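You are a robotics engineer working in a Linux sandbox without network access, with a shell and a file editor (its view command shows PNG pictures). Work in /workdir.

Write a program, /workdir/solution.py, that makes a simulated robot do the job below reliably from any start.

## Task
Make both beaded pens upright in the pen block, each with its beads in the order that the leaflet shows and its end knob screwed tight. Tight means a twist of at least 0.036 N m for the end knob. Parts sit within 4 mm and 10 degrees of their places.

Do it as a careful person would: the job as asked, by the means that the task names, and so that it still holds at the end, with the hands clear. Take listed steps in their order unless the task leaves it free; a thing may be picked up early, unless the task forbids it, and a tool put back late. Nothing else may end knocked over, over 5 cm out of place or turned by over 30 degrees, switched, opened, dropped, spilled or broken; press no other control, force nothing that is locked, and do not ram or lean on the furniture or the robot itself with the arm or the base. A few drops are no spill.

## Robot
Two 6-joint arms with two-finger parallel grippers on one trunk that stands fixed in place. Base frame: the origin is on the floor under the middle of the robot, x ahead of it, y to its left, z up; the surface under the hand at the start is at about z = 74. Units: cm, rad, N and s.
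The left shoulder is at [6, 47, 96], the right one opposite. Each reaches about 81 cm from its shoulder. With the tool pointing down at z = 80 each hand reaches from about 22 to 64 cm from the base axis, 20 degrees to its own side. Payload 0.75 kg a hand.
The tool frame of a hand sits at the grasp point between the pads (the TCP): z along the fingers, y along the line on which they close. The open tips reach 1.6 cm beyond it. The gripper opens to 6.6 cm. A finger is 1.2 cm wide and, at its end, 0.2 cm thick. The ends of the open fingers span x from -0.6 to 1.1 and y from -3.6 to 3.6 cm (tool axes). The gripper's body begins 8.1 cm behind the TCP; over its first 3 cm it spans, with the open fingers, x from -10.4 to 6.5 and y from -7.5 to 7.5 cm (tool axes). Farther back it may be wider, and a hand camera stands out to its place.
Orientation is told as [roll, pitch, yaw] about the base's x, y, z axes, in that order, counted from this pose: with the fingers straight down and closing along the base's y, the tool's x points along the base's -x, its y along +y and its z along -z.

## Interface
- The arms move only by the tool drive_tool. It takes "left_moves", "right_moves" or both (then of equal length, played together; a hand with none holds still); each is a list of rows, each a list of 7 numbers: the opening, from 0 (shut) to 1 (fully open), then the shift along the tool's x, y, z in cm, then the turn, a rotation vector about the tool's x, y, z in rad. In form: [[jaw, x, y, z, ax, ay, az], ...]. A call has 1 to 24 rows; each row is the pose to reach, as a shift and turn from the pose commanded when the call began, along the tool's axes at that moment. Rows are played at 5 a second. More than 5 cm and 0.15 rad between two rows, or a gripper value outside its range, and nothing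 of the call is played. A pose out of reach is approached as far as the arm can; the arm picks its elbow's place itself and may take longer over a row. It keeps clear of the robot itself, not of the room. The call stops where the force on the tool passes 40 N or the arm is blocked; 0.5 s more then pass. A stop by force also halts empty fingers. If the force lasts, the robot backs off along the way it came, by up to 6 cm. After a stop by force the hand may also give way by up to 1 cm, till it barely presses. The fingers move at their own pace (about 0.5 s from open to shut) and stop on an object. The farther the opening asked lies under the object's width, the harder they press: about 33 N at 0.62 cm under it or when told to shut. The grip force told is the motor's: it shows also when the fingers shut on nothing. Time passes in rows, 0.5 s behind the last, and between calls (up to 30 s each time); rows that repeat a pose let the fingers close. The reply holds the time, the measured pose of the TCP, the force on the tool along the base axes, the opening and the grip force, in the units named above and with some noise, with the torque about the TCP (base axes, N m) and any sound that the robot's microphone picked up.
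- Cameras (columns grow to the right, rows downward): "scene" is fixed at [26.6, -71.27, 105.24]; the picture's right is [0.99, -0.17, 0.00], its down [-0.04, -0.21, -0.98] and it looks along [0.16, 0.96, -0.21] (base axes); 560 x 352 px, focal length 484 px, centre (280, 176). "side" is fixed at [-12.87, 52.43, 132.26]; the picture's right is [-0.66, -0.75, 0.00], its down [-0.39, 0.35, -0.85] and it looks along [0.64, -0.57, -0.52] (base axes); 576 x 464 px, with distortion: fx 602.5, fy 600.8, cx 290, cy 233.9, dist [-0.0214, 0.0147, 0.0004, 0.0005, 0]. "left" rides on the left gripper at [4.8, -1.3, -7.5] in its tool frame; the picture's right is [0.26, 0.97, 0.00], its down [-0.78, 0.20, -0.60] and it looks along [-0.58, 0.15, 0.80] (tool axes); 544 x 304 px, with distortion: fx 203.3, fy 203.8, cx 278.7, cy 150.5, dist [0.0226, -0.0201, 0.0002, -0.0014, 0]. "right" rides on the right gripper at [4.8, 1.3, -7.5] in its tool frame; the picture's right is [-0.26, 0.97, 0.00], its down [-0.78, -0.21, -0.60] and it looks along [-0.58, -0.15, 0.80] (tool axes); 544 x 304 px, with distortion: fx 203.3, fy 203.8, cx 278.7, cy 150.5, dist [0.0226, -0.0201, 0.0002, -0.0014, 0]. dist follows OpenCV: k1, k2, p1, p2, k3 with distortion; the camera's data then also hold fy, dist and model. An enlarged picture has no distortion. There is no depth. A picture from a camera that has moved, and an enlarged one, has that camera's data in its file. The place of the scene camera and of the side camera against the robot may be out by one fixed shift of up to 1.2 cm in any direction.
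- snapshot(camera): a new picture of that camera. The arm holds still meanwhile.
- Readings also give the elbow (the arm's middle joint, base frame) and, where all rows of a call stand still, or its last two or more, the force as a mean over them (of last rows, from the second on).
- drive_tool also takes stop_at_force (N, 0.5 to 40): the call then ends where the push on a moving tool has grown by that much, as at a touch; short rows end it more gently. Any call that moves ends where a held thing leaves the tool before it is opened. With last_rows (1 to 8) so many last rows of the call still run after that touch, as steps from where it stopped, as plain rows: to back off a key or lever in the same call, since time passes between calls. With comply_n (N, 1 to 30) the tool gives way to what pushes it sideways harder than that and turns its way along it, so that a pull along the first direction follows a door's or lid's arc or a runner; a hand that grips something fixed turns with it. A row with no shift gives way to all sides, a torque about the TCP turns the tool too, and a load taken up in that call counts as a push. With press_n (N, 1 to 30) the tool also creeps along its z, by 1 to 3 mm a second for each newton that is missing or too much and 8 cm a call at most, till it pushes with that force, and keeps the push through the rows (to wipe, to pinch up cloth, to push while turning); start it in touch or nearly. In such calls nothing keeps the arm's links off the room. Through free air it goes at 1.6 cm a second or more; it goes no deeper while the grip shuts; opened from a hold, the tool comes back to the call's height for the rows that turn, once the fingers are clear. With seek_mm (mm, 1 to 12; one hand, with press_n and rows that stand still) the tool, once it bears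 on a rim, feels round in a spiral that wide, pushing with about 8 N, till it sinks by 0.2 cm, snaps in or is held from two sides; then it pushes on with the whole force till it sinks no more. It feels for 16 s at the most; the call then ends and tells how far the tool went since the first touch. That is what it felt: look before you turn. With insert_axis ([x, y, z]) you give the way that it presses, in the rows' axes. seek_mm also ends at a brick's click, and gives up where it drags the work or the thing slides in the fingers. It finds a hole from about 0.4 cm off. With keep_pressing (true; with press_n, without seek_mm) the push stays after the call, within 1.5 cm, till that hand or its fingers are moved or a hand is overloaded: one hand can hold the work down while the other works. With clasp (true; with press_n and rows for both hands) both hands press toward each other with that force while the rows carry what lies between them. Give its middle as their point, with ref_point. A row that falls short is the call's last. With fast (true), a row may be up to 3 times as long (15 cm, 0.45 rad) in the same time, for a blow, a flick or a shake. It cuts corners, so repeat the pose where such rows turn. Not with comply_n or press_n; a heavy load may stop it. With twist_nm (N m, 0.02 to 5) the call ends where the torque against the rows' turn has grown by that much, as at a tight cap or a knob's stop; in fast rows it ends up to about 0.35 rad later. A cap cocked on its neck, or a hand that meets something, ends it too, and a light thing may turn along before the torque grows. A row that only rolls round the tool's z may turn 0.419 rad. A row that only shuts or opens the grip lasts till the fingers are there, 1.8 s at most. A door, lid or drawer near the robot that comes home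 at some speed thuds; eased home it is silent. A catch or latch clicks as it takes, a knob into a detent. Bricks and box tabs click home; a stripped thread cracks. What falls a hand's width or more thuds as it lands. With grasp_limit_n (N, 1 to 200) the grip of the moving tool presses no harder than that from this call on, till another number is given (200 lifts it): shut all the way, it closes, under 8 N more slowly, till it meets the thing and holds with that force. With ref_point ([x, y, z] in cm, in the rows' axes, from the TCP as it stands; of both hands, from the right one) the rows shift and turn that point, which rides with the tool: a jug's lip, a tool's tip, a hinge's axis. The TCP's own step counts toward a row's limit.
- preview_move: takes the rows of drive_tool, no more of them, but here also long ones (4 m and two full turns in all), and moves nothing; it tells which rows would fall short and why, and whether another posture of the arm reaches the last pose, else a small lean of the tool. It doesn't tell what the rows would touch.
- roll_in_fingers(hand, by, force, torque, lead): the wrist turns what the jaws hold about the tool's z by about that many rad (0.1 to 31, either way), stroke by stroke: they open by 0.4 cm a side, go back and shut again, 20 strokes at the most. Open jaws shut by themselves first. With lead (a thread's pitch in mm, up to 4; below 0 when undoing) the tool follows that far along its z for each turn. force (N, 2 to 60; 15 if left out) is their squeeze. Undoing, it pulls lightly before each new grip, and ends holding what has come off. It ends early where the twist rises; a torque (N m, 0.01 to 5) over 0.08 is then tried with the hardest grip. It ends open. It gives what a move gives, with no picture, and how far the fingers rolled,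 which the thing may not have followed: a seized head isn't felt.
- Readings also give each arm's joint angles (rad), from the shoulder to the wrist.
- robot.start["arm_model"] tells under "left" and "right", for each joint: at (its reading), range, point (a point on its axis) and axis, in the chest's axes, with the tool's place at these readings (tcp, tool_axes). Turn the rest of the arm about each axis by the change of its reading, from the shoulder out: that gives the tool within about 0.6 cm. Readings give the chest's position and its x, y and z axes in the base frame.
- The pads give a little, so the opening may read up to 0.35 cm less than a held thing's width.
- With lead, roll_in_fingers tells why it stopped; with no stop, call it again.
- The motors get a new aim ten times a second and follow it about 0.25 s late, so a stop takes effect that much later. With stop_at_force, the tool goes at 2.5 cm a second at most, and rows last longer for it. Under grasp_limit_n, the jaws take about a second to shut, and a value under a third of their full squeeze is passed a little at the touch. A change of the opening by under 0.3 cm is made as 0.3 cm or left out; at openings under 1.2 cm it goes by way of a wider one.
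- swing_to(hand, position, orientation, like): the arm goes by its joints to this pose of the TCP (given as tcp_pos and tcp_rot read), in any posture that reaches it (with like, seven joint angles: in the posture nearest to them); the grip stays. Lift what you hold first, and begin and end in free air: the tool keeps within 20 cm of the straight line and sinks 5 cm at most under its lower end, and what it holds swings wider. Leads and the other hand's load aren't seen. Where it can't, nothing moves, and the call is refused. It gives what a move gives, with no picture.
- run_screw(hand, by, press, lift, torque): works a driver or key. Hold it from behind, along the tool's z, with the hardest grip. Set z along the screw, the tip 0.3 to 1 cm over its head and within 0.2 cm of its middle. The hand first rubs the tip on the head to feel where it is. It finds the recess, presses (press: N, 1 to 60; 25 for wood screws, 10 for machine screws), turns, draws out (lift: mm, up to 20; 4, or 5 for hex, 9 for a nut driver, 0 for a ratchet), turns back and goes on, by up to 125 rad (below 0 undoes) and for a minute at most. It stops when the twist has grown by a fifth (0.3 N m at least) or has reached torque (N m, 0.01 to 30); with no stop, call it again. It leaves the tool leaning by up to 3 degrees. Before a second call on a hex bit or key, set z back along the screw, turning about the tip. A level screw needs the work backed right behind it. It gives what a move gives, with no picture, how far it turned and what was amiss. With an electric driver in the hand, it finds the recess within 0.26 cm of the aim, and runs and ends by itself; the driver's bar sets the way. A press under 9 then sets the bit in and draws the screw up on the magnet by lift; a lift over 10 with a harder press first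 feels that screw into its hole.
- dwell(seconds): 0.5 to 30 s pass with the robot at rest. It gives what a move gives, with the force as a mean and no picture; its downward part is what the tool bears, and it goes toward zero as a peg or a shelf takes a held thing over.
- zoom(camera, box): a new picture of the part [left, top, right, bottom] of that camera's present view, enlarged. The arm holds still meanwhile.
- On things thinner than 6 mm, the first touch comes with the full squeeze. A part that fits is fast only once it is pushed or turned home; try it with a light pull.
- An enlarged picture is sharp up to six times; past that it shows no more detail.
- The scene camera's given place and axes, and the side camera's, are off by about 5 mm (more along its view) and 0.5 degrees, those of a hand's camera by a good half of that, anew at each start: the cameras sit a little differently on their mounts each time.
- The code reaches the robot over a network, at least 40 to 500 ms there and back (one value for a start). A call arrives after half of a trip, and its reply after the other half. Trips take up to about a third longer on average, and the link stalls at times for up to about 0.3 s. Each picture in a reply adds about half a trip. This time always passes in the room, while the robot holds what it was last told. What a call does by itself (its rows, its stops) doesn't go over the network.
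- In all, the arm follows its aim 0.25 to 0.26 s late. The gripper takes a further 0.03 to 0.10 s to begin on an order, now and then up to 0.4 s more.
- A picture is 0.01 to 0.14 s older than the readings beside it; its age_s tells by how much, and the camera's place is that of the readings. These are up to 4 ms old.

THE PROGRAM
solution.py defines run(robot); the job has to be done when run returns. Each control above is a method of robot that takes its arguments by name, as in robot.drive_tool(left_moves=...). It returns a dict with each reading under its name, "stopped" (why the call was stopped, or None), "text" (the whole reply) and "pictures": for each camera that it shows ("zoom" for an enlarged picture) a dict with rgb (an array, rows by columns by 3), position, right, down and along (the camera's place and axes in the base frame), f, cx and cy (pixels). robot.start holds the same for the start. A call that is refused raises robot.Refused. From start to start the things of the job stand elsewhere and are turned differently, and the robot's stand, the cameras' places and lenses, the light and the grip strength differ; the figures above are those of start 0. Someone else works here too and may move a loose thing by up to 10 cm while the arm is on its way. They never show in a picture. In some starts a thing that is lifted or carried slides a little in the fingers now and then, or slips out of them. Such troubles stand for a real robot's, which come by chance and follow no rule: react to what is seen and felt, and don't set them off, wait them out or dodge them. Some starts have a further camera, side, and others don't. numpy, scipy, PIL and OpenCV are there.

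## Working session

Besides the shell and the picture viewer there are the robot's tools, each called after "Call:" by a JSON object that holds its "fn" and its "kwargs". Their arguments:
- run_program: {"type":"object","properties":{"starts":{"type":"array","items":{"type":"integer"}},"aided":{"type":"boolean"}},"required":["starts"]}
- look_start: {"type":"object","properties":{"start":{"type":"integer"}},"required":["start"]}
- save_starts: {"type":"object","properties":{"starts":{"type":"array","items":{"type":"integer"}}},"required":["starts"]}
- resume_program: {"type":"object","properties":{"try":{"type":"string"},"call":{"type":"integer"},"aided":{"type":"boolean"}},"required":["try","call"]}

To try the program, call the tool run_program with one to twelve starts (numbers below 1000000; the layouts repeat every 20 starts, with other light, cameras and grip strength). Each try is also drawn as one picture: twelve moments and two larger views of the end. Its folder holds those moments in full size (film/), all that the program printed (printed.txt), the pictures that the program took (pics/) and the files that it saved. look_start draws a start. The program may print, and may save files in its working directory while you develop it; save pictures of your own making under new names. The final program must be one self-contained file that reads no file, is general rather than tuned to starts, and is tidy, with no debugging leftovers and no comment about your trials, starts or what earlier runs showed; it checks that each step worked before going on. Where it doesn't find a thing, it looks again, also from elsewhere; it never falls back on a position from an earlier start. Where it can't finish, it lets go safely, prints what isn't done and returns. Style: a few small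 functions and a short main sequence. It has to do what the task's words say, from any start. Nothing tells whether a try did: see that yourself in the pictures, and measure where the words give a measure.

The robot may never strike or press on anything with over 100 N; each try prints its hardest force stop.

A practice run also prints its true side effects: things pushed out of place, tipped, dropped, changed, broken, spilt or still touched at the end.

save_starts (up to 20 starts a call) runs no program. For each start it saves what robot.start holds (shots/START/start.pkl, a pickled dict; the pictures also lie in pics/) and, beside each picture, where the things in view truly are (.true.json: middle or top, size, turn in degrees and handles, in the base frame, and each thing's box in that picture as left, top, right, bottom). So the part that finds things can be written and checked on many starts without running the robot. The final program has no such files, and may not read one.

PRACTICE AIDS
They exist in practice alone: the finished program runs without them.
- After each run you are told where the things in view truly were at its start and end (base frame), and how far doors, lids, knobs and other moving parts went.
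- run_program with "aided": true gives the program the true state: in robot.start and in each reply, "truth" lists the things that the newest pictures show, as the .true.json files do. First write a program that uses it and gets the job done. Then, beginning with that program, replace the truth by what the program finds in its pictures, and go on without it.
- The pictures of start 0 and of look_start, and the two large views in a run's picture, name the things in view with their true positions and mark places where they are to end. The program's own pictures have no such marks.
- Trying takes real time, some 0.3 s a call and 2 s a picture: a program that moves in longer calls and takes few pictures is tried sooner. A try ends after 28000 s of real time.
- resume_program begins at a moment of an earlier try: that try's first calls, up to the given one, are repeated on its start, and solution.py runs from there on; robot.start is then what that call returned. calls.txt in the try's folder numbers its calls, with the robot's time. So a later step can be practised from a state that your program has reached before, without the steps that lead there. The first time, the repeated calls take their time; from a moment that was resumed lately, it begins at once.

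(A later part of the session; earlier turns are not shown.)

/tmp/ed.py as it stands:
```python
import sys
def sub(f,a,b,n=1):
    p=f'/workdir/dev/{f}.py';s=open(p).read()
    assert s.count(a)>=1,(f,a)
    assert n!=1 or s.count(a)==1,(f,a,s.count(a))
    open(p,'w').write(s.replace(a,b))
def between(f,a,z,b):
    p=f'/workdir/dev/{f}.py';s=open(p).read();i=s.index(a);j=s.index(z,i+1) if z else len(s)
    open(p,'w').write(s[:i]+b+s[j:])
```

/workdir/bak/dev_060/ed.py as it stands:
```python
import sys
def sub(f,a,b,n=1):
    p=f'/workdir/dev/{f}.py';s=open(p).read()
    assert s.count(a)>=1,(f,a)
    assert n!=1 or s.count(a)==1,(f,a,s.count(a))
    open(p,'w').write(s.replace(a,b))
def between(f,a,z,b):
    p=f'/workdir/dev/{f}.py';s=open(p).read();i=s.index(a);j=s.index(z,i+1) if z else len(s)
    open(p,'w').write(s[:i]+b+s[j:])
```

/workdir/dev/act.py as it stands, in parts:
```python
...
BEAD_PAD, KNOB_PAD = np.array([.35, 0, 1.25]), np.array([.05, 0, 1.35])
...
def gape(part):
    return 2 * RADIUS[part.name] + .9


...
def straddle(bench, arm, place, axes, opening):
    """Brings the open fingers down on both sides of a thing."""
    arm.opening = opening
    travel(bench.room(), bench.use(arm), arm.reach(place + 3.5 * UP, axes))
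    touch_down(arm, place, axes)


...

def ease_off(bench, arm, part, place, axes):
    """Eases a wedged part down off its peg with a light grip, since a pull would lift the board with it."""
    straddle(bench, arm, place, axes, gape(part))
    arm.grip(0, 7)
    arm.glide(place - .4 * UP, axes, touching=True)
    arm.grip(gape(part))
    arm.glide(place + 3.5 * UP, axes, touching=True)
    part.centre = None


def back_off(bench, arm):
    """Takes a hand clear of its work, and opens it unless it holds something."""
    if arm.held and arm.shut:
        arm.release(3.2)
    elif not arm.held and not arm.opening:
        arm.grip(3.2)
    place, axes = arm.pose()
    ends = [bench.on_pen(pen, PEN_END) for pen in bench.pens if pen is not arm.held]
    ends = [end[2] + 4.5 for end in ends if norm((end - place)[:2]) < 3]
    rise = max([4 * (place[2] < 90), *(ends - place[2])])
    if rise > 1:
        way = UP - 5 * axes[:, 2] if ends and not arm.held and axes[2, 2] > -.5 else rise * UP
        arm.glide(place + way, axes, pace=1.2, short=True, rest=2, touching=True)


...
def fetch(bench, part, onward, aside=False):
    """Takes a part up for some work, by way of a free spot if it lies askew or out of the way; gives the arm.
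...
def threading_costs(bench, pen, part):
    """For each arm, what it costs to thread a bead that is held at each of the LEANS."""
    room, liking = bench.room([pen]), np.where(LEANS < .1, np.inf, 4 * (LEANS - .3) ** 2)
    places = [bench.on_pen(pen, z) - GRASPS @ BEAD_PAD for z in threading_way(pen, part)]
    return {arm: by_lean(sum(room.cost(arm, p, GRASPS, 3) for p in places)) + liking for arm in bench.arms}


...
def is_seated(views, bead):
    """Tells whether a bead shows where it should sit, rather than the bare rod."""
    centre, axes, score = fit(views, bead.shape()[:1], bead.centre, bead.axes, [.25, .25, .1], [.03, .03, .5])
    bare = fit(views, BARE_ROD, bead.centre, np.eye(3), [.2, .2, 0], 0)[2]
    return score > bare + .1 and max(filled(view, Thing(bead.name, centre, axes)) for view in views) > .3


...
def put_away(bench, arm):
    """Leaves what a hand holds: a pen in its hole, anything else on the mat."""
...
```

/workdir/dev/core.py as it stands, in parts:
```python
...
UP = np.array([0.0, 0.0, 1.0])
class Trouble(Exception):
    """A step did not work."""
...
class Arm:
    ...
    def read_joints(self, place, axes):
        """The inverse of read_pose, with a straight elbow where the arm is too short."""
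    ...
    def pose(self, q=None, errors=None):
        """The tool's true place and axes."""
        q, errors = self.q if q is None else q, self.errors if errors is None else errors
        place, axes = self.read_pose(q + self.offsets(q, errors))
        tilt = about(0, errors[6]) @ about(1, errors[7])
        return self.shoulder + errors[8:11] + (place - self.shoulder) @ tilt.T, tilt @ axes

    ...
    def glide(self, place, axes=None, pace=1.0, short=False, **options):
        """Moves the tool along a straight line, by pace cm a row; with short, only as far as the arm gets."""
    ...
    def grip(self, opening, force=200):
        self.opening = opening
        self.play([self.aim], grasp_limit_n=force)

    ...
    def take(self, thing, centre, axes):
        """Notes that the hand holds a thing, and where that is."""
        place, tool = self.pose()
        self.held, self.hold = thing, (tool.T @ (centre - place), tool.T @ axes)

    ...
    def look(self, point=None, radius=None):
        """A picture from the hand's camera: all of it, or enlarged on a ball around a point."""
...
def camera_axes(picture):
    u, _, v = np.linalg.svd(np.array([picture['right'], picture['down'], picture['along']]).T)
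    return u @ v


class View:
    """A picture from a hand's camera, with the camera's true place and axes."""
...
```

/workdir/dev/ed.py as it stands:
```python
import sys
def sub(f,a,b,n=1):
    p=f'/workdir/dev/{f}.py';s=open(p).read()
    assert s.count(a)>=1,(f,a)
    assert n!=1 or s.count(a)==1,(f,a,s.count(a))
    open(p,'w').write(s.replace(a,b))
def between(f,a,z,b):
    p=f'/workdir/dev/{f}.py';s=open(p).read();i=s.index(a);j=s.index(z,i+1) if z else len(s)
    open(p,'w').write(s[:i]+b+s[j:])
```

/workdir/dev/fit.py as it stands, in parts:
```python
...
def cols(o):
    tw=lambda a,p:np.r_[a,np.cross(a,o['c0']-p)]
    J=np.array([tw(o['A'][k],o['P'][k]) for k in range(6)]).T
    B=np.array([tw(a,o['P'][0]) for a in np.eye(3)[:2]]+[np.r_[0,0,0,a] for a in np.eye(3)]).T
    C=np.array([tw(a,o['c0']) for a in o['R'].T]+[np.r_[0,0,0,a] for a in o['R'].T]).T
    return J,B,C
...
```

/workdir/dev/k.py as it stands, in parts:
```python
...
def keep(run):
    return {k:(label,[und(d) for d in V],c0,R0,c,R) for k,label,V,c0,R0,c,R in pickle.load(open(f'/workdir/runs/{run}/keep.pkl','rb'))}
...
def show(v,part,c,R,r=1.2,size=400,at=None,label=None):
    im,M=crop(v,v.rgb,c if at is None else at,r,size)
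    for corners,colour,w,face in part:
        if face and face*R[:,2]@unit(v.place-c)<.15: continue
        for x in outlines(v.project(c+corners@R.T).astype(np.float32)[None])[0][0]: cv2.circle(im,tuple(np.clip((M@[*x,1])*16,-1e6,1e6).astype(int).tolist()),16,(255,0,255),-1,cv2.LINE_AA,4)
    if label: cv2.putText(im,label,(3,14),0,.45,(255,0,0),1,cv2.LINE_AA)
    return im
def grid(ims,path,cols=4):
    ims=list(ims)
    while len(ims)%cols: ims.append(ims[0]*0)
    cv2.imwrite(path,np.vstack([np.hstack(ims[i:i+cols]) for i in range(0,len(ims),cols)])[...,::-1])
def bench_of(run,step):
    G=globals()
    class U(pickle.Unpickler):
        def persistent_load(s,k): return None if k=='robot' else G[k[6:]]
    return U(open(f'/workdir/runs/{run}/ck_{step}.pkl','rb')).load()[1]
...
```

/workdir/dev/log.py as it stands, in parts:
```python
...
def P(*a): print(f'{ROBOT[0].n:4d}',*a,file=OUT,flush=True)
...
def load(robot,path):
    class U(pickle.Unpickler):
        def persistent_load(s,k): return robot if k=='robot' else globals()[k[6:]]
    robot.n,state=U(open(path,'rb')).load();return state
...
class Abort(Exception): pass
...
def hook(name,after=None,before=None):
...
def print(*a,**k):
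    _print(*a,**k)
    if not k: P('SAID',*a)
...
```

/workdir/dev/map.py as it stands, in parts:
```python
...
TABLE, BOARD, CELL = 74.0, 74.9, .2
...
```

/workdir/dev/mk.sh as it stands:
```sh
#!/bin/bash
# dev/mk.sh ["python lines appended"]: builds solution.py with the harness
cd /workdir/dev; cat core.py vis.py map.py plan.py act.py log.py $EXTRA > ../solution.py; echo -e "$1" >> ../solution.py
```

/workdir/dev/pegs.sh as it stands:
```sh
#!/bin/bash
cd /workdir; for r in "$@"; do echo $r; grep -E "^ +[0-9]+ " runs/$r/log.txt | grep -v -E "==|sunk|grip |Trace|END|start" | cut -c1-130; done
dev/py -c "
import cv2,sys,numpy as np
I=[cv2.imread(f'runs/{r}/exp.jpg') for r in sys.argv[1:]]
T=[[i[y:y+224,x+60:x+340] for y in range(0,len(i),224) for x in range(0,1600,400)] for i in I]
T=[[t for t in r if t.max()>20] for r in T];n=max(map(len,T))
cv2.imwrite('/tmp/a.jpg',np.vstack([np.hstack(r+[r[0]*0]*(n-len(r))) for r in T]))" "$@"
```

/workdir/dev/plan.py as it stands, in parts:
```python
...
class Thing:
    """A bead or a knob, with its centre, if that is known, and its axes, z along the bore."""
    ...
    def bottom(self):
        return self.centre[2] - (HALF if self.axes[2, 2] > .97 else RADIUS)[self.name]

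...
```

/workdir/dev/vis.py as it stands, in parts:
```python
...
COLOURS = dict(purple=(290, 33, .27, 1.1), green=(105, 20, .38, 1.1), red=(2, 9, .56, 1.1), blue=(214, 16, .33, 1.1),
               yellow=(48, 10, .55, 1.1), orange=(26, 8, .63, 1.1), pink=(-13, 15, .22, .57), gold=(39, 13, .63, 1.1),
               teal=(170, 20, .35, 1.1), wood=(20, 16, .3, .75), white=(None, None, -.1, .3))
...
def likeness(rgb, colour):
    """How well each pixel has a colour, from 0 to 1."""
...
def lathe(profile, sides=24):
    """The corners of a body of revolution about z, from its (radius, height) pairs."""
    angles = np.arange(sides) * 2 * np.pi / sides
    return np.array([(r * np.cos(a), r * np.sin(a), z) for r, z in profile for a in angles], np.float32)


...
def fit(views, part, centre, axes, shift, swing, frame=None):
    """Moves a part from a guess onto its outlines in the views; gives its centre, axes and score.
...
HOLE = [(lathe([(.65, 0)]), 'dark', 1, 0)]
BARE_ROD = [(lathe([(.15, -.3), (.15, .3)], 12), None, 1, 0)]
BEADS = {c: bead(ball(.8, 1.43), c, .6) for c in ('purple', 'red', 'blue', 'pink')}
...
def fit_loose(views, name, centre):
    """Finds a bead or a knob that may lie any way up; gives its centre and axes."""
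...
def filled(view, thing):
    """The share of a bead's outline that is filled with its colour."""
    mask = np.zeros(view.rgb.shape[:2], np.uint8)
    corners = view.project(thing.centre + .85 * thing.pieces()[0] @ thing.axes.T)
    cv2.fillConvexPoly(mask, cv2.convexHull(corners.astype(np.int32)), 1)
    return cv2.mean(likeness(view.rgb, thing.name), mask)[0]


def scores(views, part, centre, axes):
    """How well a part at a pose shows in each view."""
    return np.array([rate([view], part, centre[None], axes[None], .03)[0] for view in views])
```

Call:
{"fn": "resume_program", "kwargs": {"try": "060_start57", "call": 75}}

```text
start 57: the program ran to its end; ended at 208 s after 21 calls; force stops 0; side effects: bp bead11 is still touched; picture: runs/066_start57/film.png
truly, at the start (base frame, cm): pen block middle [34.8, 4.0, 75.9], turned 5.0 degrees; round bead middle [55.5, 3.2, 74.7], turned 61.0 degrees; spacer bead middle [41.2, -13.1, 75.8], turned -92.0 degrees; large bead middle [45.6, 1.8, 75.0], turned -90.0 degrees; faceted bead middle [51.4, -9.6, 74.7], turned 158.0 degrees; round bead middle [32.1, -6.0, 74.7], turned 44.0 degrees; pen blank middle [44.4, 26.8, 76.2], turned -94.0 degrees; faceted bead middle [50.2, 0.9, 74.7], turned -138.0 degrees; round bead middle [46.2, -18.0, 76.1], turned 34.0 degrees; large bead middle [30.3, -15.1, 75.0], turned -58.0 degrees; spacer bead middle [51.2, -13.4, 75.8], turned -92.0 degrees; round bead middle [38.5, -2.6, 74.7], turned 98.0 degrees; pen blank middle [44.1, 21.2, 76.2], turned -94.0 degrees; end knob middle [44.4, 14.1, 74.7], turned 22.0 degrees; end knob middle [48.2, 2.0, 74.7], turned -87.0 degrees; yarn peg middle [53.6, 36.7, 79.2], turned -90.0 degrees
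truly, at the end (base frame, cm): pen block middle [34.8, 4.0, 75.9], turned 5.0 degrees; round bead middle [55.5, 3.2, 74.7], turned 61.0 degrees; spacer bead middle [40.7, -13.2, 75.8], turned -90.0 degrees; large bead middle [45.6, 1.8, 75.0], turned -90.0 degrees; faceted bead middle [51.4, -9.3, 74.7], turned 148.0 degrees; round bead middle [32.1, -6.0, 74.7], turned 44.0 degrees; pen blank middle [44.4, 26.8, 76.2], turned -94.0 degrees; faceted bead middle [50.2, 0.9, 74.7], turned -137.0 degrees; round bead middle [46.3, -18.0, 77.9], turned 9.0 degrees; large bead middle [30.3, -15.1, 75.0], turned -58.0 degrees; spacer bead middle [50.7, -12.8, 75.8], turned -83.0 degrees; round bead middle [38.5, -2.6, 74.7], turned 98.0 degrees; pen blank middle [44.1, 21.2, 76.2], turned -94.0 degrees; end knob middle [44.4, 14.1, 74.7], turned 22.0 degrees; end knob middle [27.8, 13.6, 74.7], turned -156.0 degrees; bead board middle [45.8, -15.6, 74.9], turned -88.0 degrees
"solution.py", line 2007, in attempt
    return step(bench, *things)
  File "solution.py", line 2253, in stand_pen
    raise Abort()
<run_path>.Abort
```

Call:
{"fn": "resume_program", "kwargs": {"try": "056_start46", "call": 54}}

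```text
start 46: the program ran to its end; ended at 145 s after 17 calls; force stops 0; side effects: bp bead14 is still touched; picture: runs/067_start46/film.png
truly, at the start (base frame, cm): pen block middle [58.5, -5.0, 75.9], turned -85.0 degrees; round bead middle [40.4, -12.4, 74.7], turned -130.0 degrees; spacer bead middle [38.8, -22.1, 75.8], turned -89.0 degrees; large bead middle [45.5, -14.9, 75.0], turned 1.0 degrees; faceted bead middle [47.7, -4.7, 74.7], turned 26.0 degrees; round bead middle [52.1, -30.7, 74.8], turned 174.0 degrees; pen blank middle [53.9, 15.4, 76.2], turned -95.0 degrees; faceted bead middle [37.4, -32.3, 74.7], turned -162.0 degrees; round bead middle [49.0, -12.0, 74.7], turned -18.0 degrees; large bead middle [39.5, -4.6, 75.0], turned -32.0 degrees; spacer bead middle [48.8, -22.0, 75.8], turned -89.0 degrees; round bead middle [53.6, -26.9, 76.1], turned -94.0 degrees; pen blank middle [53.4, 9.8, 76.2], turned -95.0 degrees; end knob middle [36.1, 4.9, 74.7], turned 135.0 degrees; end knob middle [43.8, -1.4, 74.7], turned -147.0 degrees; spacer ring middle [32.4, 26.5, 75.0], turned -90.0 degrees
truly, at the end (base frame, cm): pen block middle [58.5, -5.0, 75.9], turned -85.0 degrees; round bead middle [40.4, -12.4, 74.7], turned -130.0 degrees; spacer bead middle [39.1, -22.4, 75.8], turned -86.0 degrees; large bead middle [45.5, -14.9, 75.0], turned 1.0 degrees; faceted bead middle [47.7, -4.7, 74.7], turned 26.0 degrees; round bead middle [52.1, -30.7, 74.8], turned 173.0 degrees; pen blank middle [53.9, 15.4, 76.2], turned -95.0 degrees; faceted bead middle [37.4, -32.3, 74.7], turned -162.0 degrees; round bead middle [49.0, -12.0, 74.7], turned -18.0 degrees; large bead middle [39.5, -4.6, 75.0], turned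 -32.0 degrees; spacer bead middle [49.1, -21.8, 75.8], turned -86.0 degrees; round bead middle [53.8, -26.5, 76.7], turned -67.0 degrees; pen blank middle [53.4, 9.8, 76.2], turned -95.0 degrees; end knob middle [36.1, 4.9, 74.7], turned 135.0 degrees; end knob middle [43.8, -1.4, 74.7], turned -147.0 degrees; bead board middle [44.2, -24.7, 74.9], turned -87.0 degrees
"solution.py", line 2007, in attempt
    return step(bench, *things)
  File "solution.py", line 2253, in stand_pen
    raise Abort()
<run_path>.Abort
```

Call:
{"fn": "resume_program", "kwargs": {"try": "060_start61", "call": 55}}

```text
start 61: the program ran to its end; ended at 152 s after 20 calls; force stops 0; side effects: bp bead11 is still touched; picture: runs/068_start61/film.png
truly, at the start (base frame, cm): pen block middle [49.6, -1.6, 75.9], turned -84.0 degrees; round bead middle [41.9, -14.0, 74.8], turned 128.0 degrees; spacer bead middle [40.9, -17.4, 75.8], turned -90.0 degrees; large bead middle [62.0, -18.5, 75.0], turned -34.0 degrees; faceted bead middle [58.2, -4.6, 74.7], turned 36.0 degrees; round bead middle [28.5, -23.0, 74.7], turned -114.0 degrees; pen blank middle [42.1, 21.0, 76.2], turned -84.0 degrees; faceted bead middle [57.6, -8.7, 74.7], turned -86.0 degrees; round bead middle [35.5, -23.1, 76.0], turned 95.0 degrees; large bead middle [38.1, -7.5, 75.0], turned -3.0 degrees; spacer bead middle [50.9, -17.4, 75.8], turned -90.0 degrees; round bead middle [63.7, -25.9, 74.7], turned -79.0 degrees; pen blank middle [42.7, 15.5, 76.2], turned -84.0 degrees; end knob middle [30.8, -10.9, 74.7], turned -61.0 degrees; end knob middle [35.3, -1.7, 74.7], turned 40.0 degrees; pen rest middle [45.5, 18.6, 75.0], turned -84.0 degrees
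truly, at the end (base frame, cm): pen block middle [49.6, -1.6, 75.9], turned -84.0 degrees; round bead middle [41.9, -13.9, 74.8], turned 124.0 degrees; spacer bead middle [41.5, -17.3, 75.8], turned -107.0 degrees; large bead middle [62.0, -18.5, 75.0], turned -34.0 degrees; faceted bead middle [58.2, -4.6, 74.7], turned 36.0 degrees; round bead middle [28.5, -23.0, 74.7], turned -114.0 degrees; pen blank middle [42.1, 21.0, 76.2], turned -84.0 degrees; faceted bead middle [57.6, -8.7, 74.7], turned -86.0 degrees; round bead middle [35.9, -23.4, 78.5], turned 95.0 degrees; large bead middle [38.1, -7.5, 75.0], turned -3.0 degrees; spacer bead middle [51.5, -17.3, 75.8], turned -89.0 degrees; round bead middle [63.7, -25.9, 74.7], turned -79.0 degrees; pen blank middle [42.7, 15.5, 76.2], turned -84.0 degrees; end knob middle [30.8, -10.9, 74.7], turned -61.0 degrees; end knob middle [35.3, -1.7, 74.7], turned 40.0 degrees; bead board middle [46.4, -19.8, 74.9], turned -90.0 degrees
"solution.py", line 2007, in attempt
    return step(bench, *things)
  File "solution.py", line 2253, in stand_pen
    raise Abort()
<run_path>.Abort
```

```bash
cd /workdir; dev/pegs.sh 066_start57 067_start46 068_start61
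```

```text
066_start57
  80   #0 blue [ 46.24 -18.12  76.12] moved [ 0.  0. -0.] tilt 1 sc [1.06 0.98] body [0.62 0.52]
  80 wedged True [ 46.26 -18.15  77.41] closing [-0.87 -0.5   0.  ]
  89 light r [ 46.49 -18.14  77.01] lean 0.30 w 1.57 F [-2.7 -1.7  5.1] 1.1
  91 down r [ 46.65 -18.09  76.82] lean 0.30 w 1.62 F [3.1 0.2 2.1] -2.0
  93 lift 1.0 r [ 46.41 -18.16  78.11] lean 0.30 w 1.49 F [ 3.2  1.4 -5.3] -8.6
  95 lift 2.4 r [ 46.38 -18.18  79.35] lean 0.30 w 1.49 F [-1.2 -0.7 -6.4] -9.5
  96   #2 blue [ 46.25 -18.01  77.91] moved [-0.02  0.04 -0.04] tilt 8 sc [1.] body [0.53]
  96 hold [0.22 0.02 1.44] [-0.42 -0.04 -0.9 ]
067_start46
  58   #0 pink [ 53.56 -26.84  76.2 ] moved [ 0.  0. -0.] tilt 0 sc [1.09 1.12] body [0.63 0.67]
  58 wedged True [ 53.56 -26.88  77.5 ] closing [-1.  0.  0.]
  67 light r [ 53.65 -26.78  76.92] lean 0.30 w 1.62 F [-7.5 -2.   2.2] -0.9
  69 down r [ 53.84 -26.81  76.86] lean 0.30 w 1.94 F [12.2  4.5 -3.6] -7.2
  70 STOP stopped in row 3 (right hand): the held thing left the tool; the commanded pose is now the measured one
  71 lost r [ 53.73 -26.9   77.95] lean 0.30 w 1.49 F [3.3 0.9 0.4] -3.7
068_start61
  60   #0 blue [ 35.18 -23.61  75.91] moved [-0.  0. -0.] tilt 4 sc [1.13 1.02] body [0.66 0.54]
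  60 wedged True [ 35.22 -23.62  77.2 ] closing [-0.34 -0.94  0.  ]
  68 light r [ 35.19 -23.61  77.09] lean 0.30 w 1.48 F [-1.3 -2.4  2.9] -2.1
  70 down r [ 35.29 -23.52  77.01] lean 0.30 w 1.48 F [-0.7 -2.2 12.3] 8.1
  72 lift 1.0 r [ 35.2  -23.58  78.17] lean 0.30 w 1.48 F [ 7.5  4.5 -4.8] -10.9
  74 lift 2.4 r [ 35.11 -23.7   79.45] lean 0.30 w 1.48 F [ 0.5  0.6 -6.4] -11.3
  75   #2 blue [ 35.63 -23.93  78.46] moved [-0.    0.02 -0.01] tilt 24 sc [0.97] body [0.53]
  75 hold [0.84 0.04 0.78] [-0.01 -0.29 -0.96]
```

View /tmp/a.jpg

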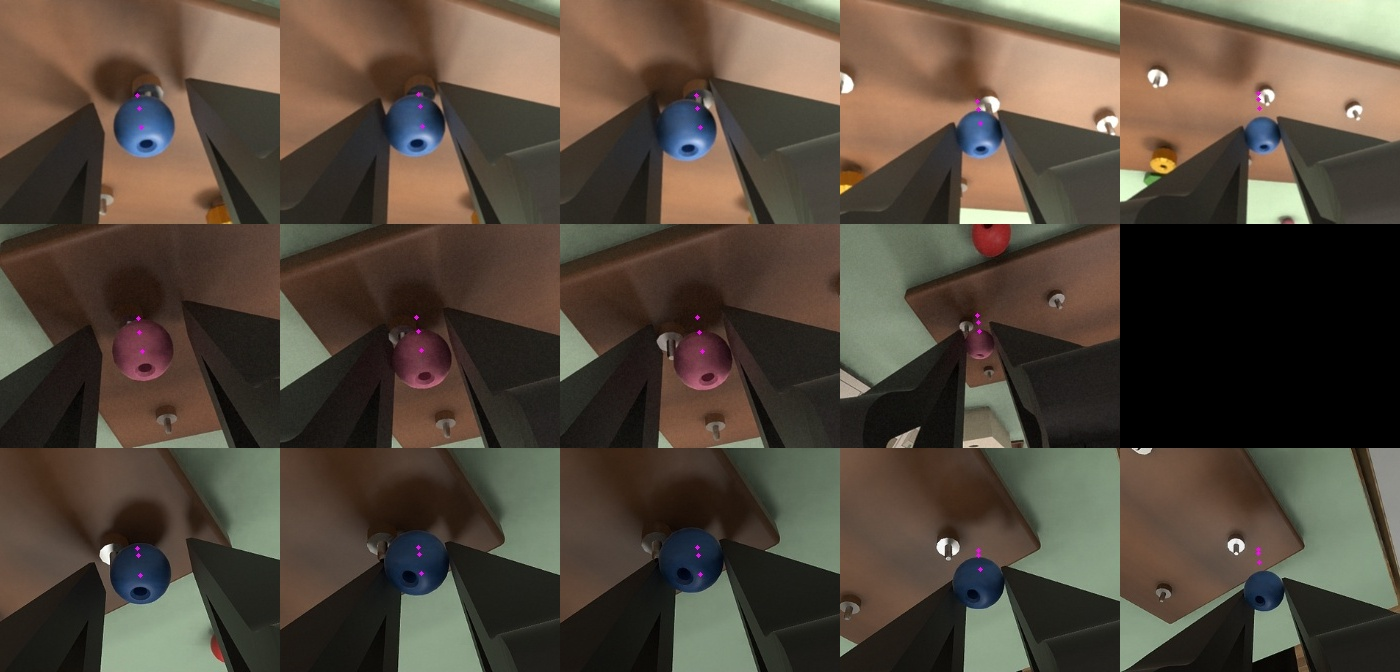

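```bash
cd /workdir; cat > dev/_v.py <<'E'
exec(open('/workdir/dev/k.py').read())
PEG=[(lathe([(.4,.4)],12),None,1,0),(lathe([(.4,0),(.4,.4)],12),None,.5,0)]
def views(run,b):
    out=[]
    for f in sorted(glob.glob(f'/workdir/runs/{run}/pics/*zoom.json'),key=lambda f:int(f.split('/')[-1].split('_')[0])):
        p=json.load(open(f));p={k:np.array(v) if isinstance(v,list) else v for k,v in p.items()};p['rgb']=cv2.imread(f[:-4]+'png')[...,::-1].copy()
        a=b.arms[1];axes=camera_axes(p)@a.mount[1].T
        out.append(View(a,p,a.read_joints(p['position']-a.camera_shift-axes@a.mount[0],axes)))
    return out
ims=[]
for run,src,step,c,idx in (('062_start57','060_start57',15,(46.24,-18.12),[-1,-2]),('063_start61','060_start61',15,(35.18,-23.63),[-2]),('066_start57','060_start57',15,(46.24,-18.12),[-2]),('068_start61','060_start61',15,(35.18,-23.63),[-2]),('067_start46','056_start46',15,(53.56,-26.84),[-1]),
     ('048_start37','047_start37',20,(45.95,-18.04),[-1,-2]),('050_start37','047_start37',20,(45.95,-18.04),[-1]),('053_start37','047_start37',20,(45.95,-18.04),[-1])):
    V=views(run,bench_of(src,step))
    for i in idx:
        v=V[i];p,R,s=fit([v],PEG,np.array([*c,BOARD]),np.eye(3),[.6,.6,0],0)
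        print(run,i,v.arm.pose(v.q)[0].round(1),(p[:2]-c).round(2),round(s,2))
        ims.append(show(v,PEG,p,R,2.5,260,np.array([*c,BOARD]),f'{run} {s:.2f}'))
grid(ims,'/tmp/a.jpg',5)
E
dev/py dev/_v.py
```

```text
062_start57 -1 [ 46.1 -18.3  79.4] [-0.6 -0.6] 0.55
062_start57 -2 [ 46.2 -18.1  78.7] [-0.6  -0.56] 0.52
063_start61 -2 [ 35.2 -23.7  79.3] [0.54 0.4 ] 0.61
066_start57 -2 [ 46.3 -18.2  79.4] [-0.34 -0.16] 0.54
068_start61 -2 [ 35.1 -23.7  79.5] [1.03 0.6 ] 0.61
067_start46 -1 [ 53.7 -26.9  77.9] [ 0.63 -0.2 ] 0.36
048_start37 -1 [ 46.  -18.   79.2] [-0.9   1.68] 0.32
048_start37 -2 [ 46.1 -18.1  78.9] [-0.65  1.2 ] 0.31
050_start37 -1 [ 46.3 -18.   79.5] [-0.97  1.44] 0.46
053_start37 -1 [ 45.9 -18.2  79. ] [-0.17  1.87] 0.32
```

View /tmp/a.jpg

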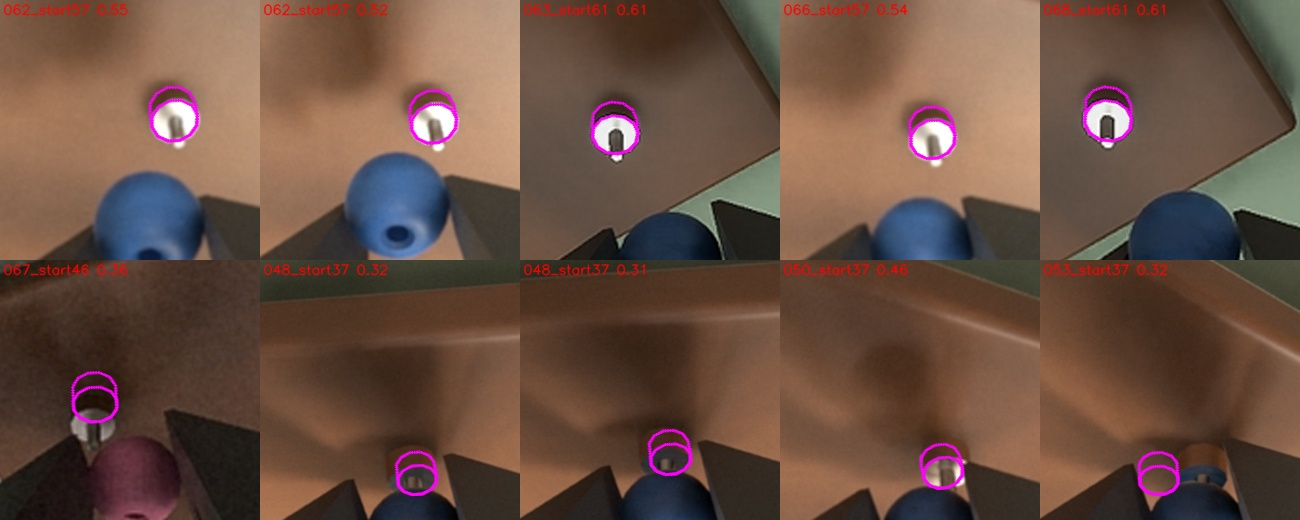

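```bash
cd /workdir; cat > dev/_e.py <<'E'
from ed import *
sub('vis',"BARE_ROD =","PEG = [(lathe([(.4, .4)], 12), None, 1, 0), (lathe([(.4, 0), (.4, .4)], 12), None, .5, 0)]\nBARE_ROD =")
between('act','def ease_off(','def back_off(','''def ease_off(bench, arm, part, place, axes):
    """Gets a wedged part off its peg and onto the mat with a light, deep grip and a push; a pull lifts the board."""
    place, foot = place - (part.bottom() - BOARD - .1) * UP, np.append(part.centre[:2], BOARD)
    straddle(bench, arm, place, axes, gape(part))
    arm.grip(0, 7)
    for rise in (-.4, 1, 2, 3.2):
        with contextlib.suppress(Slipped):      # it may be just the peg that leaves the fingers
            arm.glide(place + rise * UP, axes, touching=True)
    if arm.shut:
        raise Trouble(f'the {part} has left the fingers')
    peg, _, score = fit([arm.look(foot, 3)], PEG, foot, np.eye(3), [.6, .6, 0], 0)
    if score > .25 and norm(peg - foot) < 1.7:
        point = arm.pose()[0] + axes @ BEAD_PAD
        arm.take(part, *fit_loose([arm.look(point, 1.8)], part.name, point))
        put_away(bench, arm)
    else:
        arm.glide(place, axes, touching=True)
        arm.grip(gape(part))
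        arm.glide(place + 3.5 * UP, axes, touching=True)


''')
E
dev/py dev/_e.py
cat > dev/x_peg2.py <<'E'

def stand_pen(bench, pen):
    part=next(p for p in bench.loose if p.name==WHICH[min(WHICH,key=lambda t:abs(t-ROBOT[0].start['time']))])
    fetch(bench,part,threading_costs(bench,bench.pens[1],part))
    raise Abort()
WHICH={170:'blue',124:'blue',120:'pink'}
RESUME=[f'/workdir/runs/{r}/ck_15.pkl' for r in ('060_start57','060_start61','056_start46')]
E
cat >> dev/log.py <<'E'
hook('fit',lambda r,v,part,c,*a:part is PEG and P('  PEG',r[0]-c,round(r[2],2)))
E
EXTRA=x_peg2.py dev/mk.sh 'ABORT[0]=0'
```

```text
(no output)
```

Call:
{"fn": "resume_program", "kwargs": {"try": "060_start57", "call": 75}}

```text
start 57: the program ran to its end; ended at 206 s after 14 calls; force stops 0; side effects: bp board is still touched; picture: runs/069_start57/film.png
truly, at the start (base frame, cm): pen block middle [34.8, 4.0, 75.9], turned 5.0 degrees; round bead middle [55.5, 3.2, 74.7], turned 61.0 degrees; spacer bead middle [41.2, -13.1, 75.8], turned -92.0 degrees; large bead middle [45.6, 1.8, 75.0], turned -90.0 degrees; faceted bead middle [51.4, -9.6, 74.7], turned 158.0 degrees; round bead middle [32.1, -6.0, 74.7], turned 44.0 degrees; pen blank middle [44.4, 26.8, 76.2], turned -94.0 degrees; faceted bead middle [50.2, 0.9, 74.7], turned -138.0 degrees; round bead middle [46.2, -18.0, 76.1], turned 34.0 degrees; large bead middle [30.3, -15.1, 75.0], turned -58.0 degrees; spacer bead middle [51.2, -13.4, 75.8], turned -92.0 degrees; round bead middle [38.5, -2.6, 74.7], turned 98.0 degrees; pen blank middle [44.1, 21.2, 76.2], turned -94.0 degrees; end knob middle [44.4, 14.1, 74.7], turned 22.0 degrees; end knob middle [48.2, 2.0, 74.7], turned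 -87.0 degrees; yarn peg middle [53.6, 36.7, 79.2], turned -90.0 degrees
truly, at the end (base frame, cm): pen block middle [34.8, 4.0, 75.9], turned 5.0 degrees; round bead middle [55.5, 3.2, 74.7], turned 61.0 degrees; spacer bead middle [40.8, -13.5, 75.8], turned -86.0 degrees; large bead middle [45.6, 1.8, 75.0], turned -90.0 degrees; faceted bead middle [51.4, -9.1, 74.7], turned 155.0 degrees; round bead middle [32.1, -6.0, 74.7], turned 44.0 degrees; pen blank middle [44.4, 26.8, 76.2], turned -94.0 degrees; faceted bead middle [50.2, 0.9, 74.7], turned -137.0 degrees; round bead middle [42.8, -16.5, 75.6], turned 64.0 degrees; large bead middle [30.3, -15.1, 75.0], turned -58.0 degrees; spacer bead middle [50.7, -12.7, 75.8], turned -85.0 degrees; round bead middle [38.5, -2.6, 74.7], turned 98.0 degrees; pen blank middle [44.1, 21.2, 76.2], turned -94.0 degrees; end knob middle [44.4, 14.1, 74.7], turned 22.0 degrees; end knob middle [27.8, 13.6, 74.7], turned -156.0 degrees; bead board middle [45.9, -15.7, 75.0], turned -85.0 degrees
the right arm stopped in row 1 (right hand): the held thing left the tool; the commanded pose is now the measured one

         ~^^^^^^^^
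  File "solution.py", line 2219, in recovering
    if ABORT[0]<0: raise Abort()
                   ^^^^^^^^^^^^^
<run_path>.Abort
```

Call:
{"fn": "resume_program", "kwargs": {"try": "056_start46", "call": 54}}

```text
start 46: the program ran to its end; ended at 231 s after 60 calls; force stops 0; side effects: bp bead14 is still touched; picture: runs/070_start46/film.png
truly, at the start (base frame, cm): pen block middle [58.5, -5.0, 75.9], turned -85.0 degrees; round bead middle [40.4, -12.4, 74.7], turned -130.0 degrees; spacer bead middle [38.8, -22.1, 75.8], turned -89.0 degrees; large bead middle [45.5, -14.9, 75.0], turned 1.0 degrees; faceted bead middle [47.7, -4.7, 74.7], turned 26.0 degrees; round bead middle [52.1, -30.7, 74.8], turned 174.0 degrees; pen blank middle [53.9, 15.4, 76.2], turned -95.0 degrees; faceted bead middle [37.4, -32.3, 74.7], turned -162.0 degrees; round bead middle [49.0, -12.0, 74.7], turned -18.0 degrees; large bead middle [39.5, -4.6, 75.0], turned -32.0 degrees; spacer bead middle [48.8, -22.0, 75.8], turned -89.0 degrees; round bead middle [53.6, -26.9, 76.1], turned -94.0 degrees; pen blank middle [53.4, 9.8, 76.2], turned -95.0 degrees; end knob middle [36.1, 4.9, 74.7], turned 135.0 degrees; end knob middle [43.8, -1.4, 74.7], turned -147.0 degrees; spacer ring middle [32.4, 26.5, 75.0], turned -90.0 degrees
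truly, at the end (base frame, cm): pen block middle [58.5, -5.0, 75.9], turned -85.0 degrees; round bead middle [40.4, -12.4, 74.7], turned -130.0 degrees; spacer bead middle [38.9, -22.2, 75.8], turned -90.0 degrees; large bead middle [45.5, -14.9, 75.0], turned 1.0 degrees; faceted bead middle [47.7, -4.7, 74.7], turned 26.0 degrees; round bead middle [52.2, -33.3, 74.7], turned -154.0 degrees; pen blank middle [53.9, 15.4, 76.2], turned -95.0 degrees; faceted bead middle [37.4, -32.3, 74.7], turned -162.0 degrees; round bead middle [49.0, -12.0, 74.7], turned -18.0 degrees; large bead middle [39.5, -4.6, 75.0], turned -32.0 degrees; spacer bead middle [48.9, -22.2, 75.8], turned -90.0 degrees; round bead middle [32.5, -10.3, 77.8], turned 139.0 degrees; pen blank middle [53.4, 9.8, 76.2], turned -95.0 degrees; end knob middle [36.1, 4.9, 74.7], turned 135.0 degrees; end knob middle [43.8, -1.4, 74.7], turned -147.0 degrees; bead board middle [43.9, -24.8, 74.9], turned -90.0 degrees
"solution.py", line 2019, in attempt
    return step(bench, *things)
  File "solution.py", line 2254, in stand_pen
    raise Abort()
<run_path>.Abort
```

Call:
{"fn": "resume_program", "kwargs": {"try": "060_start61", "call": 55}}

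```text
start 61: the program ran to its end; ended at 186 s after 39 calls; force stops 0; side effects: bp bead11 is still touched; picture: runs/071_start61/film.png
truly, at the start (base frame, cm): pen block middle [49.6, -1.6, 75.9], turned -84.0 degrees; round bead middle [41.9, -14.0, 74.8], turned 128.0 degrees; spacer bead middle [40.9, -17.4, 75.8], turned -90.0 degrees; large bead middle [62.0, -18.5, 75.0], turned -34.0 degrees; faceted bead middle [58.2, -4.6, 74.7], turned 36.0 degrees; round bead middle [28.5, -23.0, 74.7], turned -114.0 degrees; pen blank middle [42.1, 21.0, 76.2], turned -84.0 degrees; faceted bead middle [57.6, -8.7, 74.7], turned -86.0 degrees; round bead middle [35.5, -23.1, 76.0], turned 95.0 degrees; large bead middle [38.1, -7.5, 75.0], turned -3.0 degrees; spacer bead middle [50.9, -17.4, 75.8], turned -90.0 degrees; round bead middle [63.7, -25.9, 74.7], turned -79.0 degrees; pen blank middle [42.7, 15.5, 76.2], turned -84.0 degrees; end knob middle [30.8, -10.9, 74.7], turned -61.0 degrees; end knob middle [35.3, -1.7, 74.7], turned 40.0 degrees; pen rest middle [45.5, 18.6, 75.0], turned -84.0 degrees
truly, at the end (base frame, cm): pen block middle [49.6, -1.6, 75.9], turned -84.0 degrees; round bead middle [41.9, -14.0, 74.8], turned 128.0 degrees; spacer bead middle [41.5, -17.7, 75.8], turned -89.0 degrees; large bead middle [62.0, -18.5, 75.0], turned -34.0 degrees; faceted bead middle [58.2, -4.6, 74.7], turned 36.0 degrees; round bead middle [28.5, -23.0, 74.7], turned -114.0 degrees; pen blank middle [42.1, 21.0, 76.2], turned -84.0 degrees; faceted bead middle [57.6, -8.7, 74.7], turned -86.0 degrees; round bead middle [37.4, 1.9, 77.6], turned 51.0 degrees; large bead middle [38.1, -7.5, 75.0], turned -3.0 degrees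; spacer bead middle [51.4, -17.5, 75.8], turned -89.0 degrees; round bead middle [63.7, -25.9, 74.7], turned -79.0 degrees; pen blank middle [42.7, 15.5, 76.2], turned -84.0 degrees; end knob middle [30.8, -10.9, 74.7], turned -61.0 degrees; end knob middle [35.3, -1.7, 74.7], turned 40.0 degrees; pen rest middle [45.5, 18.6, 75.0], turned -84.0 degrees
"solution.py", line 2019, in attempt
    return step(bench, *things)
  File "solution.py", line 2254, in stand_pen
    raise Abort()
<run_path>.Abort
```

```bash
cd /workdir; for r in 069_start57 070_start46 071_start61; do grep -E "^ +[0-9]+ " runs/$r/log.txt | grep -v -E "Trace|END" | cut -c1-150; done
```

```text
  75 == 15 t=0 stand_pen pink pen
  80   #0 blue [ 46.23 -18.12  76.12] moved [ 0.  0. -0.] tilt 1 sc [1.06 0.99] body [0.62 0.53]
  88   sunk True None n 5 -0.2 0.2 4.2 -0.3 | -0.2 0.2 3.0 -0.7 | 1.3 1.2 2.4 -1.5 | end [0.07 0.39 0.42] f -2.0
  89 STOP stopped in row 1 (right hand): the held thing left the tool; the commanded pose is now the measured one
  89   grip r [ 46.09 -18.16  76.88] lean 0.30 w 0.78 F [-6.5 -4.2  0.3]
  89   EASED blue bead
  89 SAID the right arm stopped in row 1 (right hand): the held thing left the tool; the commanded pose is now the measured one
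  89 RECOVER
  54 == 15 t=0 stand_pen teal pen
  58   #0 pink [ 53.55 -26.84  76.2 ] moved [ 0.    0.   -0.01] tilt 0 sc [1.09 1.12] body [0.62 0.66]
  65   sunk True None n 5 0.2 0.2 5.1 -0.3 | -0.0 0.0 2.3 -0.4 | 1.0 0.3 1.6 -1.5 | end [-0.41 -0.19  0.04] f -1.0
  66   grip r [ 53.49 -27.2   76.92] lean 0.60 w 1.51 F [0.2 0.5 2.6]
  71   PEG [ 0.31 -0.46  0.  ] 0.56
  72   #2 pink [ 53.51 -26.1   79.07] moved [-0.   -0.01  0.  ] tilt 86 sc [0.48] body [0.39]
  79   sunk True pink bead n 5 0.5 -1.0 4.6 -0.7 | -0.5 -0.3 1.9 -0.3 | end [-0.28  0.76 -0.37] f 0.3
  79   release pink bead [35.17 -0.72 74.84] r [34.59 -0.71 76.19] lean 0.61 w 1.51 F [-1.9 -6.4  4.7]
  81   EASED pink bead
  85   #3 pink [35.2  -0.64 74.87] moved [ 0.  0. -0.] tilt 85 sc [0.49 0.96] body [0.49 0.57]
  91   sunk True None n 3 -0.8 0.3 5.1 -0.4 | end [-0.78 -0.4   0.86] f -1.4
  92   grip r [34.25 -1.02 75.81] lean 0.60 w 1.46 F [-3.6 -5.6  3. ]
  93   picked pink bead [0.32 0.   1.35]
 100   sunk True pink bead n 4 0.1 0.8 5.6 -1.2 | -0.2 0.1 2.5 -0.7 | end [-0.08  0.19  0.85] f 0.7
 100   release pink bead [ 32.79 -10.38  74.88] r [ 32.13 -10.16  76.08] lean 0.75 w 1.43 F [-0.1 -0.7  5.1]
 106   #5 pink [ 32.64 -10.36  74.8 ] moved [ 0.   -0.01 -0.02] tilt 0 sc [0.89 0.93] body [0.46 0.49]
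 112   sunk True None n 4 -0.4 -0.6 4.7 -2.0 | -0.2 0.5 3.2 -1.0 | end [-0.27 -0.04  0.17] f -1.7
 113   grip r [ 32.24 -10.12  76.06] lean 0.60 w 1.51 F [0.4 2.5 2.1]
 114   picked pink bead [0.33 0.   1.3 ]
  55 == 15 t=0 stand_pen teal pen
  60   #0 blue [ 35.18 -23.63  75.9 ] moved [ 0.    0.   -0.01] tilt 4 sc [1.13 1.01] body [0.66 0.54]
  66   sunk True None n 4 -0.4 -0.7 4.1 -2.1 | -0.6 -0.8 2.1 -1.2 | end [-0.34  0.17 -0.44] f -1.5
  67   grip r [ 35.25 -23.63  76.92] lean 0.45 w 1.48 F [-1.8 -1.   2.4]
  72   PEG [1.19 0.06 0.  ] 0.59
  73   #2 blue [ 35.26 -23.84  78.81] moved [ 0.01 -0.01  0.  ] tilt 7 sc [0.98] body [0.51]
  79   sunk True blue bead n 4 -0.4 -0.8 3.6 -0.7 | 0.3 0.1 1.5 0.4 | end [-0.57 -0.56 -1.53] f 0.3
  79   release blue bead [37.54  1.55 74.64] r [37.53  1.33 76.02] lean 0.54 w 1.48 F [-2.6 -3.   4.3]
  81   EASED blue bead
  85   #3 blue [37.53  1.54 74.68] moved [ 0.    0.01 -0.01] tilt 1 sc [1.07 1.03] body [0.6  0.56]
  92   sunk True None n 5 -0.7 -1.5 2.9 -0.5 | 0.2 -0.1 1.7 -0.5 | end [0.75 0.93 0.13] f -0.6
  93   grip r [37.6   1.51 75.98] lean 0.30 w 1.44 F [-4.1 -7.5  3.6]
  94   picked blue bead [0.43 0.   1.23]
```

```bash
cd /workdir; cat > dev/_v.py <<'E'
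exec(open('/workdir/dev/k.py').read())
out=pickle.load(open('/tmp/cols.pkl','rb'))
names=[n for n in COLOURS if n in BEADS]
for name in names:
    px=[(n,p) for n,arm,nm,seat,sc,p in out if nm==name and sc>=.25]
    own=np.array([likeness(p[None],name).mean() for n,p in px])
    cross={o:round(float(np.percentile([likeness(p[None],o).mean() for n,p in px],99)),2) for o in names if o!=name}
    print(name,np.percentile(own,[0,1,5]).round(2),{k:v for k,v in cross.items() if v>.15})
K=keep('060_start54')
for k in (16,23,24):
    l,V,c0,R0,c,R=K[k]
    print(k,scores(V,BEADS['purple'][:1],c,R),[round(filled(v,Thing('purple',c,R)),2) for v in V], k>16 and is_seated(V,Thing('purple',c0,R0)))
E
dev/py dev/_v.py; cd dev; cat core.py vis.py map.py plan.py act.py > ../solution.py; cd ..; dev/py dev/lint.py; cat dev/lint.py; wc solution.py
```

```text
purple [0.63 0.81 0.89] {}
green [0.78 0.84 0.9 ] {}
red [0.77 0.84 0.92] {}
blue [0.86 0.88 0.93] {}
yellow [0.69 0.82 0.94] {'gold': 1.0}
orange [0.9  0.92 0.94] {'gold': 0.53}
pink [0.71 0.8  0.91] {}
gold [0.34 0.37 0.5 ] {'yellow': 0.9, 'orange': 0.31}
white [0.34 0.5  0.68] {}
16 [0.43 0.44] [0.98, 0.95] False
23 [0.44] [0.66] True
24 [0.45 0.46] [0.79, 0.9] True
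undefined set()
import re,ast,builtins
src=open('/workdir/solution.py').read();t=ast.parse(src)
names={n.id for n in ast.walk(t) if isinstance(n,ast.Name) and isinstance(n.ctx,ast.Load)}
defs={n.id for n in ast.walk(t) if isinstance(n,ast.Name) and isinstance(n.ctx,ast.Store)}|{n.name for n in ast.walk(t) if isinstance(n,(ast.FunctionDef,ast.ClassDef,ast.ExceptHandler))}|{n.arg for n in ast.walk(t) if isinstance(n,ast.arg)}|{a.asname or a.name for n in ast.walk(t) if isinstance(n,(ast.Import,ast.ImportFrom)) for a in n.names}
print('undefined',names-defs-set(dir(builtins)))
import os;os.chdir('/tmp');exec(compile(src,'s','exec'),{'__name__':'x'})
  2100  13075 100730 solution.py
```

```bash
cd /workdir; dev/py - <<'E'
import ast,re
src=open('solution.py').read();t=ast.parse(src)
defs=[n.name for n in ast.walk(t) if isinstance(n,(ast.FunctionDef,ast.ClassDef))]
defs+=[x.id for n in t.body if isinstance(n,ast.Assign) for tt in n.targets for x in ast.walk(tt) if isinstance(x,ast.Name)]
print('unused',[d for d in set(defs) if len(re.findall(r'\b'+d+r'\b',src))<2])
print('long',[i+1 for i,l in enumerate(src.split('\n')) if len(l)>120])
print('longest functions',sorted(((n.end_lineno-n.lineno+1,n.name) for n in ast.walk(t) if isinstance(n,ast.FunctionDef)),reverse=True)[:6])
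E
grep -n "#" solution.py | grep -v -- "-----" | sed 's/.*#/#/' ; grep -n -E "open\(|pickle|truth|aided|print\(" solution.py
```

```text
unused ['at_height']
long []
longest functions [(29, 'adjust'), (23, 'travel'), (22, 'play'), (21, 'choose_for_closing'), (21, 'choose'), (21, '__init__')]
# half of each joint's dead band, rad
# the thing in the hand; its centre and axes in the tool's frame
# hue, its tolerance, least and most saturation
# half of each part's length along its bore
# The beads of each pen from the barrel up, as the leaflet shows them.
# from a pen's middle to its ends and to its first bead; its depth in a hole
# where along a pen its barrel begins
# where it last surely was; where it has since been sought in vain
# x, y (toward the arm's own side), z, heading (toward the other side), lean
# the plainest to see first
# the arm that holds a pen still for the other
# the block as it stood before it was drawn aside
# at first, the robot's own body
# the block may hide it there from most lookouts
# the last joint rolls between plus and minus this to turn a knob
# where a pen lies in the tool's frame; where on the pen
# round by round; .025 puts a knob 4 mm off its place
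# where a knob sits along its pen as its thread catches, and when it is tight
# it may be just the peg that leaves the fingers
# an arm that holds the pen creeps
# after a rise, the joints' friction bears a push from above
842:    def footprint(self, margin=0.0):
1069:        maps = [self.fixed] + [thing.footprint() for thing in [*self.things(without), *more]]
1181:        taken = sum(thing.footprint(.7) for thing in self.things([part, self.block]))
1184:        levels = [(TABLE + z, free & (self.block.footprint(.3) == 0)) for z in heights]
1186:            levels.append((BLOCK_TOP + .9, free & (self.block.footprint() > 0)))
1204:        known = sum(thing.footprint(4 if thing in self.pens else 2) for thing in self.things()) > 0
1952:    taken = (bench.room(moving).layers[..., 0] > TABLE + .3) & (bench.block.footprint(.6) == 0)
1956:        if pen.standing and shift[0] < 2.5 and not block.footprint(.5)[taken].any():
2021:            print(trouble)
2086:        print(f'The {pen} ' + ('still needs ' + ', '.join(left) if left else 'is made') + '.')
2094:        print(trouble)
```

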